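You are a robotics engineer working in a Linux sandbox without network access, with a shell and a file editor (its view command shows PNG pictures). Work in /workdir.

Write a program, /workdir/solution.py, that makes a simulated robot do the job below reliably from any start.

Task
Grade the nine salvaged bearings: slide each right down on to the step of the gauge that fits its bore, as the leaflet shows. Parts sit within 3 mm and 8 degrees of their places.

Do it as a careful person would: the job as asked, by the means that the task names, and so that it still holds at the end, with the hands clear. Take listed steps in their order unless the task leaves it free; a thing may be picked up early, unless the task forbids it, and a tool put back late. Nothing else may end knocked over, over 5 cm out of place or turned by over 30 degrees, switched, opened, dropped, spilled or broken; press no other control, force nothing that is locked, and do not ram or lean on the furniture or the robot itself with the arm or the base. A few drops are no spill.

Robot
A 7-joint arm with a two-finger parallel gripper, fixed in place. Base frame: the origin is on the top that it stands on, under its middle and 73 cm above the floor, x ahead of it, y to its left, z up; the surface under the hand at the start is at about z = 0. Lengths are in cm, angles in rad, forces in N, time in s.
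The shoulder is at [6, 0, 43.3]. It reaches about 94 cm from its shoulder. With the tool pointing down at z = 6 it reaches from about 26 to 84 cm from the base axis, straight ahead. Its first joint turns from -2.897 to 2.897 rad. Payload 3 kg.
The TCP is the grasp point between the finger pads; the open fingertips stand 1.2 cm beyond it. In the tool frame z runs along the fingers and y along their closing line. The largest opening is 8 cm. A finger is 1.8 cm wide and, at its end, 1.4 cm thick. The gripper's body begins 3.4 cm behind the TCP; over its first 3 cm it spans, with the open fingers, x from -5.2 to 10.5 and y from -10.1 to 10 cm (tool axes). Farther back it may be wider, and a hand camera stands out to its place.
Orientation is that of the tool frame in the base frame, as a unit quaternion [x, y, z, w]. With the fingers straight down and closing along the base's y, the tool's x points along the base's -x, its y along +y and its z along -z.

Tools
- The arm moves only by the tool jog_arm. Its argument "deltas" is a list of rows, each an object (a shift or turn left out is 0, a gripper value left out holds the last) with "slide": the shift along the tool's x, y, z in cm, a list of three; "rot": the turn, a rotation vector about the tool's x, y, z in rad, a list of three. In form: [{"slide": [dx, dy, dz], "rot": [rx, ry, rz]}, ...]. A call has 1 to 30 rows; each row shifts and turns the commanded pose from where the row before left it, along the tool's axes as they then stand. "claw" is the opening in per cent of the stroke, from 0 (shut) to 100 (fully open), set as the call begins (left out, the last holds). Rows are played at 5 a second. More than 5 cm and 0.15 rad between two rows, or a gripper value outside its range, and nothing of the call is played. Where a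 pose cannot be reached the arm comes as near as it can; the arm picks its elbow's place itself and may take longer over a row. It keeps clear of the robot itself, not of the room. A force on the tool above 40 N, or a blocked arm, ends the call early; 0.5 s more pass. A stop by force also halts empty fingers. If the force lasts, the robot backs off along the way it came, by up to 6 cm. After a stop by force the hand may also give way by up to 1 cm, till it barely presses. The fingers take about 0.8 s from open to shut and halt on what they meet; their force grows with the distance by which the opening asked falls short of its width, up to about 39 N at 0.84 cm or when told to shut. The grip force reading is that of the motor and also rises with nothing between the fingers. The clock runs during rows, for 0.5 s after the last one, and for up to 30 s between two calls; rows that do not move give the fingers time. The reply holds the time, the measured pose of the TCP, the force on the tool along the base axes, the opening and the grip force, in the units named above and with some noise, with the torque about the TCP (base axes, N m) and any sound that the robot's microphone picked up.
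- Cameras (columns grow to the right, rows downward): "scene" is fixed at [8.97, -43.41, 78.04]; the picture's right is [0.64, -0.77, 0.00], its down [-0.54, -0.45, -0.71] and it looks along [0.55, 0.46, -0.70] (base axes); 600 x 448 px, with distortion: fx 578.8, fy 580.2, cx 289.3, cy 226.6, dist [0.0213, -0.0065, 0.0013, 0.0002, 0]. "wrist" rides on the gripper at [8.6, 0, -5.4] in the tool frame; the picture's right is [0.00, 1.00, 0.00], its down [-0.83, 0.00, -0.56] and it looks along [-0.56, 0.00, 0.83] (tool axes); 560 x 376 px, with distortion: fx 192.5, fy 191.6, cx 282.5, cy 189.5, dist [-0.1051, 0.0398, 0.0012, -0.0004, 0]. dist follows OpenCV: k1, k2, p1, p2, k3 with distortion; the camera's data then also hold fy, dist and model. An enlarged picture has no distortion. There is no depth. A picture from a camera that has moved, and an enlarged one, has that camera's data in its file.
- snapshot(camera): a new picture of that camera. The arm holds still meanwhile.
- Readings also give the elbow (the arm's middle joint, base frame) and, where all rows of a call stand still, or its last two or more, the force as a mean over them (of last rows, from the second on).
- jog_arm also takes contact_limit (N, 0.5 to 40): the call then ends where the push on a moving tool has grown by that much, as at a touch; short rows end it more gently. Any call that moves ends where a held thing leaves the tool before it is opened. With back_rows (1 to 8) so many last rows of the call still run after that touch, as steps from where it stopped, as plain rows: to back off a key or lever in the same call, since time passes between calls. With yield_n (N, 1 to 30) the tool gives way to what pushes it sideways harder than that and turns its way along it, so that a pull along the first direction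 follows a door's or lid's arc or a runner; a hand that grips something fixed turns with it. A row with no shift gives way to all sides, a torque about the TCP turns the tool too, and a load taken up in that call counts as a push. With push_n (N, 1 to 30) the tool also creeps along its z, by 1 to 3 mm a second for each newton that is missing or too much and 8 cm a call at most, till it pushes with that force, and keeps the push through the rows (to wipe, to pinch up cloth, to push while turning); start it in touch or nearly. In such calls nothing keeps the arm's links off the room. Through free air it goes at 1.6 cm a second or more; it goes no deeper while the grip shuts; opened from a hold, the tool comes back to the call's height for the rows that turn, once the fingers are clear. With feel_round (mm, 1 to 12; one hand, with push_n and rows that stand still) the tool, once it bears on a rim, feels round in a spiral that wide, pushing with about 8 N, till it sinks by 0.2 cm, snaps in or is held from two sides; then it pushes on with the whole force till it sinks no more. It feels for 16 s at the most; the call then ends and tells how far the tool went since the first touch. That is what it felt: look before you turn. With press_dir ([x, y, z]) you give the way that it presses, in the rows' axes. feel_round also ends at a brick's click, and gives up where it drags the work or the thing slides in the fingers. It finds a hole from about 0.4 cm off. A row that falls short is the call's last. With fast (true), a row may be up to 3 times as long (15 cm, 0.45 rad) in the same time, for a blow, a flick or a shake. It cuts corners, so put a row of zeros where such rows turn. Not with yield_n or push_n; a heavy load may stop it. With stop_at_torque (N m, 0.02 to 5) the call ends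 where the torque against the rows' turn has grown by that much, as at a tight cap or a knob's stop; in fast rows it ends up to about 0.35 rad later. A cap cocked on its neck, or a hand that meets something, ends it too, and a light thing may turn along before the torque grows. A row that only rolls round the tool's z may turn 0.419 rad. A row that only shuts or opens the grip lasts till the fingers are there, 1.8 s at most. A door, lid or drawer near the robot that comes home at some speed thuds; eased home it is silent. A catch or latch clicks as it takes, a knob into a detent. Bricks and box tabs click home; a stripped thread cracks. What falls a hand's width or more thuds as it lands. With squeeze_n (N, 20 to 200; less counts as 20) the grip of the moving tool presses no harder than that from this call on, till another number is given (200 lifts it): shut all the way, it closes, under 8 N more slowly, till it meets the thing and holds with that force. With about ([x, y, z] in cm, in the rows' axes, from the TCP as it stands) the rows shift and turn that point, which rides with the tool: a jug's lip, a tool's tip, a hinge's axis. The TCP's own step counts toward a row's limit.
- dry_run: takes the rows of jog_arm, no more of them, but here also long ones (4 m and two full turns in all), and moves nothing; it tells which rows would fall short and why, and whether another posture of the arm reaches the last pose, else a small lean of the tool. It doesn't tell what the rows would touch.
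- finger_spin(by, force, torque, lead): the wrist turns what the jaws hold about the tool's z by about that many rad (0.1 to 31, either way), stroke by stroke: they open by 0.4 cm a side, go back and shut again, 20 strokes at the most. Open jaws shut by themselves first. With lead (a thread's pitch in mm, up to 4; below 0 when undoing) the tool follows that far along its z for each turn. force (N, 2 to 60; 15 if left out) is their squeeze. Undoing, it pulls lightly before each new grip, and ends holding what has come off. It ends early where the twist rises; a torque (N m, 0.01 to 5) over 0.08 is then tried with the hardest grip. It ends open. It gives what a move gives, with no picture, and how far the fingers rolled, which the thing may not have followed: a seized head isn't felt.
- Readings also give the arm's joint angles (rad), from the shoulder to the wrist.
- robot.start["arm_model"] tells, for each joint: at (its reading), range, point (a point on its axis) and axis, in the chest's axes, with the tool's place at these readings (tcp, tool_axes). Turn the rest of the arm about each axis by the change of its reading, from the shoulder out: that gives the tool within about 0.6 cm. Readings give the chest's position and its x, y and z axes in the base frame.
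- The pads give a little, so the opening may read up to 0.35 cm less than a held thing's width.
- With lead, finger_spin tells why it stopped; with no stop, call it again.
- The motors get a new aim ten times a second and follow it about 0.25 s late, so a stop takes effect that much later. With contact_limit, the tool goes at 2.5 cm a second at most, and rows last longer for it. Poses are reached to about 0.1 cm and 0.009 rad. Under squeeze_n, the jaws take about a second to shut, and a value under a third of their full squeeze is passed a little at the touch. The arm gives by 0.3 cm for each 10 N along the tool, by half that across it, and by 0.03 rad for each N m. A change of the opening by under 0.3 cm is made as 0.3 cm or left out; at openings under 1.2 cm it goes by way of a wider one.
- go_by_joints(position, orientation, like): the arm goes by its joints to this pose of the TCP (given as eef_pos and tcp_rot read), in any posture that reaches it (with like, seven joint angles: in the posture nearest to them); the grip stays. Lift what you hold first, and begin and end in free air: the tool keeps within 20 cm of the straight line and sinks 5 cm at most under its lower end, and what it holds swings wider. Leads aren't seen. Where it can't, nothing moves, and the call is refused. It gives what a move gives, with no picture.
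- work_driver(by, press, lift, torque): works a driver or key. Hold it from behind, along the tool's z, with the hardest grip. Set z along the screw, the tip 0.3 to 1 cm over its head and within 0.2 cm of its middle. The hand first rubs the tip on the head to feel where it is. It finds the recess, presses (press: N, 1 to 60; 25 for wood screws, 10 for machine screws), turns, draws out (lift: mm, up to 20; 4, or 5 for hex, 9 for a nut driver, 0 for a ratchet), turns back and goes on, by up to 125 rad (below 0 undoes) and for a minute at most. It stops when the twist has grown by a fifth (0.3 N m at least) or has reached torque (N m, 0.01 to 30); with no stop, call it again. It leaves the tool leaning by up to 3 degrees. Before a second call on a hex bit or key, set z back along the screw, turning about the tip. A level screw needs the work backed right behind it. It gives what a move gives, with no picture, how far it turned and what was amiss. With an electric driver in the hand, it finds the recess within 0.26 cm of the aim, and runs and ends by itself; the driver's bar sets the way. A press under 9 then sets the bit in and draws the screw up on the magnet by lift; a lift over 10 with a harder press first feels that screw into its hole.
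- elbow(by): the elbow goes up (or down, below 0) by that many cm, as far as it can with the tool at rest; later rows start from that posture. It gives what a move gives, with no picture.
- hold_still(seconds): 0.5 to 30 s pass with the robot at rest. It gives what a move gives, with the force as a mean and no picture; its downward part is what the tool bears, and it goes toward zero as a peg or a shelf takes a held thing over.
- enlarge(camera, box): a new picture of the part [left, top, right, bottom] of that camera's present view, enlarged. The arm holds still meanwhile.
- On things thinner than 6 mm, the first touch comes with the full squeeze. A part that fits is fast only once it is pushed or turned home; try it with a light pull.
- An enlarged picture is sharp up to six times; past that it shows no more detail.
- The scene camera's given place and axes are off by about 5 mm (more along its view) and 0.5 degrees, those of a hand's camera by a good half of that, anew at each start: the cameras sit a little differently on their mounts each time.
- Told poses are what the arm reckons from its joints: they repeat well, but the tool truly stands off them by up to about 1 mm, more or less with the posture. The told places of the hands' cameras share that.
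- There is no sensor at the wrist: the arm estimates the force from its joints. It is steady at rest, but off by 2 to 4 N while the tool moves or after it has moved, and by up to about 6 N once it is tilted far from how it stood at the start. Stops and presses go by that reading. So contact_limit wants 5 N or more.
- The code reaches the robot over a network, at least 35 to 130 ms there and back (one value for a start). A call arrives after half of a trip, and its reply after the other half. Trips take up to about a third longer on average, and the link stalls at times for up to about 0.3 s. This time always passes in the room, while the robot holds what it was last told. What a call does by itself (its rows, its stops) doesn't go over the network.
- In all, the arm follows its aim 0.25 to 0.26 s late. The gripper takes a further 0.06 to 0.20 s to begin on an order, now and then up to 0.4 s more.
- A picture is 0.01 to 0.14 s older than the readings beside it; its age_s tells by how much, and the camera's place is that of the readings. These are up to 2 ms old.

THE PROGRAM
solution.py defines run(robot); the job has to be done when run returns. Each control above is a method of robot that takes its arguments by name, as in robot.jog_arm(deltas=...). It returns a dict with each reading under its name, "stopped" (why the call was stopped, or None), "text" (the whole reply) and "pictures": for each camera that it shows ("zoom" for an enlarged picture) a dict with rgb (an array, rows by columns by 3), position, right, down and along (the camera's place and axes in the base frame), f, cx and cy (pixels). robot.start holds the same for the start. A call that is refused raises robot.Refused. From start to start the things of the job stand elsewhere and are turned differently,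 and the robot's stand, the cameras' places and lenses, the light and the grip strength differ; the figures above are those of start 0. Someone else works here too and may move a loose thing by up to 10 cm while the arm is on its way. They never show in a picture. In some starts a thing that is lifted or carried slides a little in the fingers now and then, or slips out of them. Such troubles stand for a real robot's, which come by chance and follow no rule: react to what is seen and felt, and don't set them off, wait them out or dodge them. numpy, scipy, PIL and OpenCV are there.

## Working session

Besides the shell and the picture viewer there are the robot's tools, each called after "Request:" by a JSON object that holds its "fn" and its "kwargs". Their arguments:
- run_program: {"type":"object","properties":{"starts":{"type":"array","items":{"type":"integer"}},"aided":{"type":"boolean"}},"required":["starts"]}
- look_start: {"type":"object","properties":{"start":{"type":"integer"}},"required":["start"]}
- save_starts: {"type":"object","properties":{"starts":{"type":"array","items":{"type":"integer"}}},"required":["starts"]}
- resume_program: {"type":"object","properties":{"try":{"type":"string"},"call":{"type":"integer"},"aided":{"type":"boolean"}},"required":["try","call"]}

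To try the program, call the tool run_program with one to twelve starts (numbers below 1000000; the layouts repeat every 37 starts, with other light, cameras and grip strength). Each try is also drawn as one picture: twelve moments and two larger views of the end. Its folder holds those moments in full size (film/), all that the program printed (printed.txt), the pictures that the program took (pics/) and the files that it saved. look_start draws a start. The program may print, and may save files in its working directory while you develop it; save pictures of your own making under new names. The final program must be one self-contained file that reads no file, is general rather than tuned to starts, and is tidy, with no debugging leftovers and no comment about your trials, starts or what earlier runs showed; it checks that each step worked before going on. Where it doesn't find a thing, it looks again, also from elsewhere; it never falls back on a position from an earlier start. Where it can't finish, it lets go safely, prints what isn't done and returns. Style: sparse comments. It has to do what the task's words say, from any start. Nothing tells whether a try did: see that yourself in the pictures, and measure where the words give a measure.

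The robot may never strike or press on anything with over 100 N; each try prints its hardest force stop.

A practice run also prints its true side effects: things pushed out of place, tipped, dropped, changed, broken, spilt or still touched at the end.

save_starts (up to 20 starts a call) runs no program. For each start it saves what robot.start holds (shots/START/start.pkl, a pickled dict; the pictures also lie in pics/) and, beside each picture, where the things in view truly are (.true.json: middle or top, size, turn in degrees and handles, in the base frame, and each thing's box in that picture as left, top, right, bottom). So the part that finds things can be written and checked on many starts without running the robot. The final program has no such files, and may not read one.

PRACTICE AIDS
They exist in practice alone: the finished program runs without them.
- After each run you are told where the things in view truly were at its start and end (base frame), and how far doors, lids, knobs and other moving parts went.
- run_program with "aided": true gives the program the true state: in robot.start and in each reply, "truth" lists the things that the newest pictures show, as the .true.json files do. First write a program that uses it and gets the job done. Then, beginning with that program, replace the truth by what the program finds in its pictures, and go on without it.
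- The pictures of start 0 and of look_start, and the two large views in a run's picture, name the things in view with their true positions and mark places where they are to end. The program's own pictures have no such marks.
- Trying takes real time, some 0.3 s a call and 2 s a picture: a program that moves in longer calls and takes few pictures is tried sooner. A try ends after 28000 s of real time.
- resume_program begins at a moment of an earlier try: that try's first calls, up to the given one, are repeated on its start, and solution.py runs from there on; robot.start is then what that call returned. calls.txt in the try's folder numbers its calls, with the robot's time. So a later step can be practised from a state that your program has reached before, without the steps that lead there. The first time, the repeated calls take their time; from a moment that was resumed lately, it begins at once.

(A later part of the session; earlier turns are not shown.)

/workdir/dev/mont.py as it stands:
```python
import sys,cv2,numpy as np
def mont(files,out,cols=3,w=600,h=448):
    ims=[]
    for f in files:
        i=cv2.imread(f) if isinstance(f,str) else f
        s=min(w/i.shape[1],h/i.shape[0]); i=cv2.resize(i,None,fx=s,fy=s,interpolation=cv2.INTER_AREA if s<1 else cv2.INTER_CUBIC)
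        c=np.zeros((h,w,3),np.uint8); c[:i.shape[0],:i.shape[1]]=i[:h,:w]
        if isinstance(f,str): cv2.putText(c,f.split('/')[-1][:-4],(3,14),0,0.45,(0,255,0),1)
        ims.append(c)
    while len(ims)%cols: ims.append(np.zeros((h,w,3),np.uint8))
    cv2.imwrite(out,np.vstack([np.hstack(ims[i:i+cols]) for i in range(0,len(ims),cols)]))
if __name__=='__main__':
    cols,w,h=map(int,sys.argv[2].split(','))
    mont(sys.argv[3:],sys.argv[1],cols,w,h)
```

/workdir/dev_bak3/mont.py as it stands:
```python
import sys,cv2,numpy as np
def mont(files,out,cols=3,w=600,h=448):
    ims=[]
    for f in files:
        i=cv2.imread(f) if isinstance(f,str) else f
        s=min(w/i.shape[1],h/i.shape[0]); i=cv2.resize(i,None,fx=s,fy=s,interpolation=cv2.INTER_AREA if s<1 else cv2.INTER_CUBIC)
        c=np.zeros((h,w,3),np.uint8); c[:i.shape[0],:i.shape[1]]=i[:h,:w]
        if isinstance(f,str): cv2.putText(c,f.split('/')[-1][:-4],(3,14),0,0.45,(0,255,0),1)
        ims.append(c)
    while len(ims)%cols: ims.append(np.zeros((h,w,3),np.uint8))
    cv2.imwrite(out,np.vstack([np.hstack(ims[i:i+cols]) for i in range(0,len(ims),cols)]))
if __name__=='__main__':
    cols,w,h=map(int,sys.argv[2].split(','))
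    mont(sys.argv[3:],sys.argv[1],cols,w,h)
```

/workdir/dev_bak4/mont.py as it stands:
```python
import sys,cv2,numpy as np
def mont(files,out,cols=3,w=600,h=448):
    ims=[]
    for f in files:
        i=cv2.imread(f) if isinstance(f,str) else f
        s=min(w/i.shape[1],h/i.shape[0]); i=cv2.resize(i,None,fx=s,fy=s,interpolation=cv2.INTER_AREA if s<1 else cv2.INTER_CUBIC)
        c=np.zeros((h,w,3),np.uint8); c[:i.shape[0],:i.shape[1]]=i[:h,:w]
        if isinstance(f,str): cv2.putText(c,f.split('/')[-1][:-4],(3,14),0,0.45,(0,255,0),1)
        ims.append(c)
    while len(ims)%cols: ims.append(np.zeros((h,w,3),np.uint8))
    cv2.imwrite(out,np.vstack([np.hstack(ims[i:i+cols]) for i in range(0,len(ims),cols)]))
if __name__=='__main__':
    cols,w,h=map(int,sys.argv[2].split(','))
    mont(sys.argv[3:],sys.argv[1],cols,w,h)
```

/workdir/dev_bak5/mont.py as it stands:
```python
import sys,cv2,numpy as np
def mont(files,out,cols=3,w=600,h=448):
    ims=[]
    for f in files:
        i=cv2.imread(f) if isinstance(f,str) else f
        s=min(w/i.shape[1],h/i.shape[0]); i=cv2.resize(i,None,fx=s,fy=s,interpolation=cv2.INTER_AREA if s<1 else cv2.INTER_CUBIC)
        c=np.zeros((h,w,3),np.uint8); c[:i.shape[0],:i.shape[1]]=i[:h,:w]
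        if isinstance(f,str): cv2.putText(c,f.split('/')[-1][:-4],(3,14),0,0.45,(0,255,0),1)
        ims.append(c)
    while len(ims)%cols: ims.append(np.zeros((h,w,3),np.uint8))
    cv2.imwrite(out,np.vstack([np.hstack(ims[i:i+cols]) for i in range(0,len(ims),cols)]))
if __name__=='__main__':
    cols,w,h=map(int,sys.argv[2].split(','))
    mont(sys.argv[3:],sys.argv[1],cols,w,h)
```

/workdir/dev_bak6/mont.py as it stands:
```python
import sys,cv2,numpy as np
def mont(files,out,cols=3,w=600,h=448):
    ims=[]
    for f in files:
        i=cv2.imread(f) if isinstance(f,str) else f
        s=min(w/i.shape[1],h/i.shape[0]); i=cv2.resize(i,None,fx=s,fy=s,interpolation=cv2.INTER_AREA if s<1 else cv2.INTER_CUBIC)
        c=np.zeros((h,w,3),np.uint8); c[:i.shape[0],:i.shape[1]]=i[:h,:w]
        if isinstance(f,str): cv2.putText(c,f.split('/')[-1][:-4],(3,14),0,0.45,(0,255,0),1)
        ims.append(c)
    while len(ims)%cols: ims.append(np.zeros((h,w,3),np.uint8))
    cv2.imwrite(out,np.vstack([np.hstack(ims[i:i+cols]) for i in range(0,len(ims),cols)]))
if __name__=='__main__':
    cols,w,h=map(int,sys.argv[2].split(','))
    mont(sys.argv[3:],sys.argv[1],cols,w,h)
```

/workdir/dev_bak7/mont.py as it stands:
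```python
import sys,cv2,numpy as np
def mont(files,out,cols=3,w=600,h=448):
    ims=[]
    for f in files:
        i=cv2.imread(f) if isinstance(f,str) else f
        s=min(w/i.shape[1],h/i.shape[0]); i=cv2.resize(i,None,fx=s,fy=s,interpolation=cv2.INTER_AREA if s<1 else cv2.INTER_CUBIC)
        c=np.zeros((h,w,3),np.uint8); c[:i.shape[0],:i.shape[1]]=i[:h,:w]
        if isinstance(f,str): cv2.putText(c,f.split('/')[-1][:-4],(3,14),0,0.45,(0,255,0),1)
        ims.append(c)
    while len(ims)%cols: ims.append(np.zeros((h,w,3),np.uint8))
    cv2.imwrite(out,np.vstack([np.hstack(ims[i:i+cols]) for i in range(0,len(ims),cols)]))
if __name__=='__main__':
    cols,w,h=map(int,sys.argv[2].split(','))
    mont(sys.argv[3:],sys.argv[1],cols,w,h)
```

Request:
{"fn": "run_program", "kwargs": {"starts": [208,209,210,211,212,213,214,215,216,217,218,219]}}

```text
start 208: the program ran to its end; ended at 456 s after 223 calls; force stops 0; side effects: none; picture: runs/064_start208/film.png
truly, at the start (base frame, cm): large black bearing middle [45.2, 63.6, 1.9], turned 45.0 degrees; medium red bearing middle [53.1, 66.8, 1.8], turned 88.0 degrees; small blue bearing middle [28.2, 24.4, 1.7], turned 121.0 degrees; large red bearing middle [18.9, 24.0, 2.0], turned -80.0 degrees; medium blue bearing middle [13.4, 38.8, 1.8], turned -159.0 degrees; small black bearing middle [58.4, 58.0, 1.7], turned -74.0 degrees; large blue bearing middle [64.2, 51.8, 1.9], turned -21.0 degrees; medium black bearing middle [10.5, 29.4, 1.8], turned 142.0 degrees; small red bearing middle [22.3, 32.2, 1.6], turned 131.0 degrees; leaflet middle [21.5, 70.0, 13.3], turned 45.0 degrees
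truly, at the end (base frame, cm): large black bearing middle [30.0, 39.9, 4.3], turned -30.0 degrees; medium red bearing middle [30.0, 39.9, 6.2], turned -77.0 degrees; small blue bearing middle [30.1, 40.0, 8.0], turned 137.0 degrees; large red bearing middle [36.0, 46.0, 4.4], turned -65.0 degrees; medium blue bearing middle [36.0, 45.9, 6.4], turned -175.0 degrees; small black bearing middle [36.1, 46.0, 8.2], turned 121.0 degrees; large blue bearing middle [42.1, 52.0, 4.3], turned -81.0 degrees; medium black bearing middle [42.1, 52.0, 6.3], turned 157.0 degrees; small red bearing middle [42.0, 51.9, 7.9], turned 97.0 degrees; bearing gauge middle [36.4, 45.6, 5.3], turned 45.0 degrees; bearing board middle [37.5, 44.5, 0.6], turned 45.0 degrees; leaflet middle [21.5, 70.0, 13.3], turned 45.0 degrees
small red bearing: it slipped out of the fingers
All nine bearings are seated.

start 209: the program ran to its end; ended at 405 s after 209 calls; force stops 0; side effects: none; picture: runs/064_start209/film.png
truly, at the start (base frame, cm): large black bearing middle [59.5, 34.1, 1.9], turned -171.0 degrees; medium red bearing middle [71.0, 31.8, 1.8], turned -17.0 degrees; small blue bearing middle [45.9, -1.2, 1.7], turned 119.0 degrees; large red bearing middle [35.7, -3.7, 2.0], turned -92.0 degrees; medium blue bearing middle [32.5, 6.9, 1.8], turned 68.0 degrees; small black bearing middle [65.0, 28.3, 1.7], turned 45.0 degrees; large blue bearing middle [78.6, 20.7, 1.5], turned 55.0 degrees; medium black bearing middle [22.5, -1.4, 0.6], turned -137.0 degrees; small red bearing middle [39.6, 3.5, 1.6], turned 45.0 degrees; leaflet middle [31.2, 40.3, 13.3], turned 43.0 degrees; bearing gauge middle [50.6, 17.3, 5.3], turned 45.0 degrees; bearing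 board middle [51.6, 16.3, 0.6], turned 45.0 degrees
truly, at the end (base frame, cm): large black bearing middle [44.2, 11.7, 4.3], turned 54.0 degrees; medium red bearing middle [44.2, 11.7, 6.2], turned 57.0 degrees; small blue bearing middle [44.2, 11.7, 8.0], turned 135.0 degrees; large red bearing middle [50.2, 17.7, 4.4], turned -121.0 degrees; medium blue bearing middle [50.2, 17.7, 6.4], turned 83.0 degrees; small black bearing middle [50.2, 17.7, 8.2], turned 31.0 degrees; large blue bearing middle [56.2, 23.7, 4.3], turned -49.0 degrees; medium black bearing middle [56.2, 23.7, 6.3], turned -122.0 degrees; small red bearing middle [56.2, 23.7, 7.9], turned 135.0 degrees; bearing gauge middle [50.5, 17.3, 5.3], turned 45.0 degrees; bearing board middle [51.6, 16.3, 0.6], turned 45.0 degrees; leaflet middle [31.2, 40.3, 13.3], turned 43.0 degrees
All nine bearings are seated.

start 210: the program ran to its end; ended at 430 s after 210 calls; force stops 0; side effects: none; picture: runs/064_start210/film.png
truly, at the start (base frame, cm): large black bearing middle [76.5, 20.9, 1.9], turned -161.0 degrees; medium red bearing middle [84.5, 9.5, 1.8], turned 0.0 degrees; small blue bearing middle [38.9, -3.1, 1.7], turned -99.0 degrees; large red bearing middle [35.7, 11.1, 2.0], turned -162.0 degrees; medium blue bearing middle [38.8, 20.8, 1.8], turned 33.0 degrees; small black bearing middle [76.6, 14.2, 1.7], turned 98.0 degrees; large blue bearing middle [82.1, -0.4, 1.9], turned -8.0 degrees; medium black bearing middle [27.9, 25.4, 1.3], turned -167.0 degrees; small red bearing middle [41.9, 12.2, 1.6], turned 28.0 degrees; bearing gauge middle [58.0, 11.5, 5.3], turned 0.0 degrees; bearing board middle [58.0, 10.0, 0.6], turned 0.0 degrees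; leaflet middle [55.5, 38.6, 13.3], turned -4.0 degrees
truly, at the end (base frame, cm): large black bearing middle [49.5, 12.0, 4.3], turned -56.0 degrees; medium red bearing middle [49.5, 12.0, 6.2], turned -165.0 degrees; small blue bearing middle [49.5, 12.0, 8.0], turned -85.0 degrees; large red bearing middle [58.0, 12.0, 4.4], turned -103.0 degrees; medium blue bearing middle [58.0, 12.0, 6.4], turned 3.0 degrees; small black bearing middle [58.0, 12.0, 8.2], turned 23.0 degrees; large blue bearing middle [66.5, 12.0, 4.3], turned -68.0 degrees; medium black bearing middle [66.5, 12.0, 6.3], turned 118.0 degrees; small red bearing middle [66.5, 12.0, 7.9], turned -92.0 degrees; bearing gauge middle [58.0, 11.5, 5.3], turned 0.0 degrees; bearing board middle [58.0, 10.0, 0.6], turned 0.0 degrees; leaflet middle [55.5, 38.6, 13.3], turned -4.0 degrees
All nine bearings are seated.

start 211: the program ran to its end; ended at 401 s after 208 calls; force stops 0; side effects: none; picture: runs/064_start211/film.png
truly, at the start (base frame, cm): large black bearing middle [74.9, 6.7, 1.9], turned 91.0 degrees; medium red bearing middle [79.5, -0.5, 1.8], turned 0.0 degrees; small blue bearing middle [38.5, -15.5, 1.2], turned -115.0 degrees; large red bearing middle [27.0, 0.0, 2.0], turned 0.0 degrees; medium blue bearing middle [36.7, 12.2, 1.8], turned 126.0 degrees; small black bearing middle [71.8, -1.9, 1.7], turned 95.0 degrees; large blue bearing middle [72.0, -11.1, 1.9], turned 170.0 degrees; medium black bearing middle [23.1, 7.9, 1.8], turned 88.0 degrees; small red bearing middle [29.0, -6.7, 1.6], turned 34.0 degrees; leaflet middle [47.4, 30.8, 13.3], turned 1.0 degrees; bearing gauge middle [53.0, 1.5, 5.3], turned 0.0 degrees; bearing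 board middle [53.0, 0.0, 0.6], turned 0.0 degrees
truly, at the end (base frame, cm): large black bearing middle [44.5, 2.0, 4.3], turned 91.0 degrees; medium red bearing middle [44.5, 2.0, 6.2], turned -90.0 degrees; small blue bearing middle [44.5, 2.0, 8.0], turned -23.0 degrees; large red bearing middle [53.0, 2.0, 4.4], turned 15.0 degrees; medium blue bearing middle [53.0, 2.0, 6.4], turned 141.0 degrees; small black bearing middle [53.0, 2.0, 8.2], turned 95.0 degrees; large blue bearing middle [61.5, 2.0, 4.3], turned 110.0 degrees; medium black bearing middle [61.5, 2.0, 6.3], turned 58.0 degrees; small red bearing middle [61.5, 2.0, 7.9], turned 48.0 degrees; bearing gauge middle [53.0, 1.5, 5.3], turned 0.0 degrees; bearing board middle [53.0, 0.0, 0.6], turned 0.0 degrees; leaflet middle [47.4, 30.8, 13.3], turned 1.0 degrees
All nine bearings are seated.

start 212: the program ran to its end; ended at 405 s after 207 calls; force stops 0; side effects: none; picture: runs/064_start212/film.png
truly, at the start (base frame, cm): large black bearing middle [67.5, -36.5, 1.9], turned -38.0 degrees; medium red bearing middle [65.3, -48.8, 1.8], turned -25.0 degrees; small blue bearing middle [18.3, -26.2, 1.2], turned -100.0 degrees; large red bearing middle [21.9, -14.8, 2.0], turned 97.0 degrees; medium blue bearing middle [33.4, -10.3, 1.8], turned 88.0 degrees; small black bearing middle [55.7, -47.5, 1.7], turned -96.0 degrees; large blue bearing middle [49.1, -51.8, 1.9], turned 116.0 degrees; medium black bearing middle [28.0, -5.8, 1.8], turned 58.0 degrees; small red bearing middle [29.0, -24.2, 1.6], turned 29.0 degrees; bearing gauge middle [45.6, -29.3, 5.3], turned -45.0 degrees; bearing board middle [44.5, -30.4, 0.6], turned -45.0 degrees
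truly, at the end (base frame, cm): large black bearing middle [39.9, -23.0, 4.3], turned 127.0 degrees; medium red bearing middle [39.9, -23.0, 6.2], turned 95.0 degrees; small blue bearing middle [39.9, -23.0, 8.0], turned 2.0 degrees; large red bearing middle [45.9, -29.0, 4.4], turned -172.0 degrees; medium blue bearing middle [46.0, -29.0, 6.4], turned 73.0 degrees; small black bearing middle [46.0, -29.0, 8.2], turned -82.0 degrees; large blue bearing middle [52.0, -35.0, 4.3], turned 176.0 degrees; medium black bearing middle [51.9, -35.0, 6.3], turned 29.0 degrees; small red bearing middle [52.0, -35.0, 7.9], turned 29.0 degrees; bearing gauge middle [45.6, -29.3, 5.3], turned -45.0 degrees; bearing board middle [44.5, -30.4, 0.6], turned -45.0 degrees; leaflet middle [67.0, -13.3, 13.3], turned -44.0 degrees
All nine bearings are seated.

start 213: the program ran to its end; ended at 415 s after 213 calls; force stops 0; side effects: none; picture: runs/064_start213/film.png
truly, at the start (base frame, cm): large black bearing middle [82.0, 13.0, 1.9], turned 0.0 degrees; medium red bearing middle [89.8, 8.6, 1.8], turned 17.0 degrees; small blue bearing middle [47.2, -9.4, 1.7], turned 140.0 degrees; large red bearing middle [36.8, -0.4, 2.0], turned -10.0 degrees; medium blue bearing middle [39.4, 17.3, 1.8], turned -61.0 degrees; small black bearing middle [85.2, -1.7, 1.7], turned -89.0 degrees; large blue bearing middle [80.1, -8.9, 1.9], turned -125.0 degrees; medium black bearing middle [36.0, 11.2, 1.8], turned -105.0 degrees; small red bearing middle [47.6, 1.2, 1.6], turned 61.0 degrees; bearing gauge middle [63.0, 6.5, 5.3], turned 0.0 degrees; bearing board middle [63.0, 5.0, 0.6], turned 0.0 degrees
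truly, at the end (base frame, cm): large black bearing middle [54.5, 6.9, 4.3], turned -90.0 degrees; medium red bearing middle [54.5, 7.0, 6.2], turned -148.0 degrees; small blue bearing middle [54.5, 7.0, 8.0], turned 169.0 degrees; large red bearing middle [63.0, 7.0, 4.4], turned 80.0 degrees; medium blue bearing middle [63.0, 7.0, 6.4], turned -31.0 degrees; small black bearing middle [63.0, 7.0, 8.2], turned 111.0 degrees; large blue bearing middle [71.5, 7.0, 4.3], turned -158.0 degrees; medium black bearing middle [71.5, 7.0, 6.3], turned -62.0 degrees; small red bearing middle [71.5, 7.0, 7.9], turned 75.0 degrees; bearing gauge middle [63.0, 6.5, 5.3], turned 0.0 degrees; bearing board middle [63.0, 5.0, 0.6], turned 0.0 degrees; leaflet middle [55.3, 34.8, 13.3], turned -8.0 degrees
All nine bearings are seated.

start 214: the program ran to its end; ended at 434 s after 231 calls; force stops 0; side effects: none; picture: runs/064_start214/film.png
truly, at the start (base frame, cm): large black bearing middle [73.3, 7.9, 1.9], turned -33.0 degrees; medium red bearing middle [79.5, -0.5, 1.8], turned 0.0 degrees; small blue bearing middle [36.3, -12.6, 1.7], turned -77.0 degrees; large red bearing middle [20.0, -5.1, 1.4], turned 154.0 degrees; medium blue bearing middle [35.0, 12.6, 1.8], turned -165.0 degrees; small black bearing middle [74.4, -6.1, 1.7], turned -4.0 degrees; large blue bearing middle [72.1, -12.2, 1.9], turned -167.0 degrees; medium black bearing middle [27.4, 12.4, 1.8], turned -62.0 degrees; small red bearing middle [38.3, -6.6, 1.6], turned 133.0 degrees; bearing gauge middle [53.0, 1.5, 5.3], turned 0.0 degrees; bearing board middle [53.0, 0.0, 0.6], turned 0.0 degrees
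truly, at the end (base frame, cm): large black bearing middle [44.5, 2.0, 4.3], turned -93.0 degrees; medium red bearing middle [44.5, 2.0, 6.2], turned -96.0 degrees; small blue bearing middle [44.5, 2.0, 8.0], turned -66.0 degrees; large red bearing middle [53.0, 2.0, 4.4], turned 95.0 degrees; medium blue bearing middle [53.0, 1.9, 6.4], turned 135.0 degrees; small black bearing middle [53.0, 2.0, 8.2], turned -4.0 degrees; large blue bearing middle [61.5, 2.0, 4.3], turned -148.0 degrees; medium black bearing middle [61.5, 2.0, 6.3], turned -51.0 degrees; small red bearing middle [61.5, 2.0, 7.9], turned -163.0 degrees; bearing gauge middle [53.0, 1.5, 5.3], turned 0.0 degrees; bearing board middle [53.0, 0.0, 0.6], turned 0.0 degrees; leaflet middle [45.0, 29.5, 13.3], turned -5.0 degrees
large blue bearing: the fingers did not close on it
small blue bearing: it slipped out of the fingers
All nine bearings are seated.

start 215: the program ran to its end; ended at 630 s after 333 calls; force stops 0; side effects: none; picture: runs/064_start215/film.png
truly, at the start (base frame, cm): large black bearing middle [52.2, 66.5, 1.9], turned 142.0 degrees; medium red bearing middle [59.1, 63.1, 1.8], turned -145.0 degrees; small blue bearing middle [31.1, 26.3, 1.7], turned -38.0 degrees; large red bearing middle [22.6, 29.7, 2.0], turned 45.0 degrees; medium blue bearing middle [16.7, 41.4, 1.8], turned -165.0 degrees; small black bearing middle [55.1, 57.3, 1.7], turned 107.0 degrees; large blue bearing middle [61.9, 49.4, 1.9], turned 161.0 degrees; medium black bearing middle [13.6, 30.3, 1.2], turned -15.0 degrees; small red bearing middle [27.4, 35.1, 1.6], turned 99.0 degrees; bearing gauge middle [39.9, 49.2, 5.3], turned 45.0 degrees; bearing board middle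 [41.0, 48.1, 0.6], turned 45.0 degrees
truly, at the end (base frame, cm): large black bearing middle [33.5, 43.5, 4.3], turned 21.0 degrees; medium red bearing middle [33.5, 43.5, 6.2], turned 49.0 degrees; small blue bearing middle [33.6, 43.5, 8.0], turned -23.0 degrees; large red bearing middle [39.5, 49.5, 4.4], turned 90.0 degrees; medium blue bearing middle [39.6, 49.5, 6.4], turned -93.0 degrees; small black bearing middle [39.6, 49.5, 8.2], turned -174.0 degrees; large blue bearing middle [45.6, 55.5, 4.3], turned 146.0 degrees; medium black bearing middle [45.6, 55.5, 6.3], turned -87.0 degrees; small red bearing middle [45.6, 55.5, 7.9], turned 143.0 degrees; bearing gauge middle [39.9, 49.1, 5.3], turned 45.0 degrees; bearing board middle [41.0, 48.1, 0.6], turned 45.0 degrees; leaflet middle [12.0, 60.4, 13.3], turned 53.0 degrees
small black bearing: it slipped out of the fingers
small black bearing: it is not where it was seen
small red bearing: it is not where it was seen
All nine bearings are seated.

start 216: the program ran to its end; ended at 496 s after 247 calls; force stops 0; side effects: none; picture: runs/064_start216/film.png
truly, at the start (base frame, cm): large black bearing middle [77.7, 21.0, 1.9], turned -117.0 degrees; medium red bearing middle [84.5, 9.5, 1.8], turned 0.0 degrees; small blue bearing middle [37.9, -0.6, 1.7], turned 110.0 degrees; large red bearing middle [31.5, 3.0, 2.0], turned 94.0 degrees; medium blue bearing middle [33.2, 21.7, 1.8], turned -169.0 degrees; small black bearing middle [77.4, 6.4, 1.7], turned -42.0 degrees; large blue bearing middle [75.6, -2.5, 1.9], turned -94.0 degrees; medium black bearing middle [26.0, 17.0, 1.2], turned 135.0 degrees; small red bearing middle [35.4, 10.1, 1.6], turned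 20.0 degrees; bearing gauge middle [58.0, 11.5, 5.3], turned 0.0 degrees; bearing board middle [58.0, 10.0, 0.6], turned 0.0 degrees; leaflet middle [58.5, 40.0, 13.3], turned 11.0 degrees
truly, at the end (base frame, cm): large black bearing middle [49.5, 12.0, 4.3], turned -147.0 degrees; medium red bearing middle [49.5, 12.0, 6.2], turned -170.0 degrees; small blue bearing middle [49.5, 12.0, 8.0], turned 125.0 degrees; large red bearing middle [58.0, 12.0, 4.4], turned 142.0 degrees; medium blue bearing middle [58.0, 12.0, 6.4], turned -179.0 degrees; small black bearing middle [58.0, 12.0, 8.2], turned 52.0 degrees; large blue bearing middle [66.5, 12.0, 4.3], turned -50.0 degrees; medium black bearing middle [66.5, 12.0, 6.3], turned -177.0 degrees; small red bearing middle [66.5, 12.0, 7.9], turned 36.0 degrees; bearing gauge middle [58.0, 11.5, 5.3], turned 0.0 degrees; bearing board middle [58.0, 10.0, 0.6], turned 0.0 degrees; leaflet middle [58.5, 40.0, 13.3], turned 11.0 degrees
large red bearing: the fingers touched something
medium red bearing: it slipped out of the fingers
medium blue bearing: it slipped out of the fingers
All nine bearings are seated.

start 217: the program ran to its end; ended at 515 s after 247 calls; force stops 0; side effects: none; picture: runs/064_start217/film.png
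truly, at the start (base frame, cm): large black bearing middle [79.6, 14.6, 1.9], turned -164.0 degrees; medium red bearing middle [85.3, 5.4, 1.8], turned 101.0 degrees; small blue bearing middle [35.0, -8.7, 1.7], turned -93.0 degrees; large red bearing middle [30.8, -2.2, 2.0], turned 4.0 degrees; medium blue bearing middle [42.0, 16.1, 1.8], turned -94.0 degrees; small black bearing middle [78.9, 3.3, 1.7], turned -117.0 degrees; large blue bearing middle [73.3, -4.7, 1.9], turned -99.0 degrees; medium black bearing middle [24.3, 19.8, 0.6], turned 101.0 degrees; small red bearing middle [37.1, 8.0, 1.6], turned -122.0 degrees; bearing gauge middle [58.0, 6.5, 5.3], turned 0.0 degrees; bearing board middle [58.0, 5.0, 0.6], turned 0.0 degrees
truly, at the end (base frame, cm): large black bearing middle [49.5, 7.1, 4.3], turned 136.0 degrees; medium red bearing middle [49.4, 7.0, 6.2], turned -64.0 degrees; small blue bearing middle [49.5, 7.0, 8.0], turned -79.0 degrees; large red bearing middle [57.9, 7.0, 4.4], turned 94.0 degrees; medium blue bearing middle [58.0, 7.0, 6.4], turned -154.0 degrees; small black bearing middle [58.0, 7.0, 8.2], turned -28.0 degrees; large blue bearing middle [66.4, 7.0, 4.3], turned -68.0 degrees; medium black bearing middle [66.4, 7.0, 6.3], turned 132.0 degrees; small red bearing middle [66.5, 7.0, 7.9], turned -139.0 degrees; bearing gauge middle [58.0, 6.5, 5.3], turned 0.0 degrees; bearing board middle [58.0, 5.0, 0.6], turned 0.0 degrees; leaflet middle [45.0, 33.4, 13.3], turned 1.0 degrees
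large black bearing: the fingers touched something
medium black bearing: it slipped out of the fingers
small blue bearing: it slipped out of the fingers
All nine bearings are seated.

start 218: the program ran to its end; ended at 492 s after 238 calls; force stops 0; side effects: none; picture: runs/064_start218/film.png
truly, at the start (base frame, cm): large black bearing middle [76.8, 17.8, 1.9], turned -167.0 degrees; medium red bearing middle [87.9, 4.1, 1.8], turned -133.0 degrees; small blue bearing middle [36.7, -7.5, 1.7], turned -77.0 degrees; large red bearing middle [30.1, 2.3, 2.0], turned 143.0 degrees; medium blue bearing middle [39.4, 9.9, 1.8], turned 134.0 degrees; small black bearing middle [76.0, 4.0, 1.7], turned 0.0 degrees; large blue bearing middle [82.9, -6.3, 1.9], turned 59.0 degrees; medium black bearing middle [26.8, 13.1, 1.4], turned 108.0 degrees; small red bearing middle [40.5, 4.5, 1.6], turned 0.0 degrees
truly, at the end (base frame, cm): large black bearing middle [49.5, 7.0, 4.3], turned -2.0 degrees; medium red bearing middle [49.5, 7.0, 6.2], turned 62.0 degrees; small blue bearing middle [49.5, 7.0, 8.0], turned -47.0 degrees; large red bearing middle [58.0, 7.0, 4.4], turned 114.0 degrees; medium blue bearing middle [58.0, 7.0, 6.4], turned 39.0 degrees; small black bearing middle [58.0, 7.0, 8.2], turned 75.0 degrees; large blue bearing middle [66.5, 7.0, 4.3], turned 134.0 degrees; medium black bearing middle [66.5, 7.0, 6.3], turned 36.0 degrees; small red bearing middle [66.5, 7.0, 7.9], turned 0.0 degrees; bearing gauge middle [58.0, 6.5, 5.3], turned 0.0 degrees; bearing board middle [58.0, 5.0, 0.6], turned 0.0 degrees; leaflet middle [55.9, 34.4, 13.3], turned 1.0 degrees
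All nine bearings are seated.

start 219: the program ran to its end; ended at 414 s after 211 calls; force stops 0; side effects: none; picture: runs/064_start219/film.png
truly, at the start (base frame, cm): large black bearing middle [79.6, 14.0, 1.9], turned -79.0 degrees; medium red bearing middle [86.9, 4.3, 0.6], turned 36.0 degrees; small blue bearing middle [34.6, -9.0, 1.7], turned -144.0 degrees; large red bearing middle [27.0, 5.0, 2.0], turned 0.0 degrees; medium blue bearing middle [37.2, 18.3, 1.8], turned -174.0 degrees; small black bearing middle [70.0, 6.9, 1.7], turned -149.0 degrees; large blue bearing middle [79.6, -4.2, 1.9], turned 10.0 degrees; medium black bearing middle [30.7, 13.2, 1.8], turned -157.0 degrees; small red bearing middle [33.2, 2.5, 1.6], turned -16.0 degrees; leaflet middle [50.9, 35.9, 13.3], turned -4.0 degrees
truly, at the end (base frame, cm): large black bearing middle [44.5, 7.0, 4.3], turned -169.0 degrees; medium red bearing middle [44.5, 7.0, 6.2], turned -129.0 degrees; small blue bearing middle [44.5, 7.0, 8.0], turned -114.0 degrees; large red bearing middle [53.0, 7.0, 4.4], turned 75.0 degrees; medium blue bearing middle [53.0, 7.0, 6.4], turned 140.0 degrees; small black bearing middle [53.0, 7.0, 8.2], turned -149.0 degrees; large blue bearing middle [61.5, 7.0, 4.3], turned -80.0 degrees; medium black bearing middle [61.5, 7.0, 6.3], turned -172.0 degrees; small red bearing middle [61.5, 7.0, 7.9], turned -17.0 degrees; bearing gauge middle [53.0, 6.5, 5.3], turned 0.0 degrees; bearing board middle [53.0, 5.0, 0.6], turned 0.0 degrees; leaflet middle [50.9, 35.9, 13.3], turned -4.0 degrees
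All nine bearings are seated.
```

```bash
cd /workdir/runs/064_start215/pics; ls *.png | wc -l; python3 /workdir/dev/mont.py /workdir/dev/m.png 8,240,161 $(ls *.png | tail -72)
```

```text
113
```

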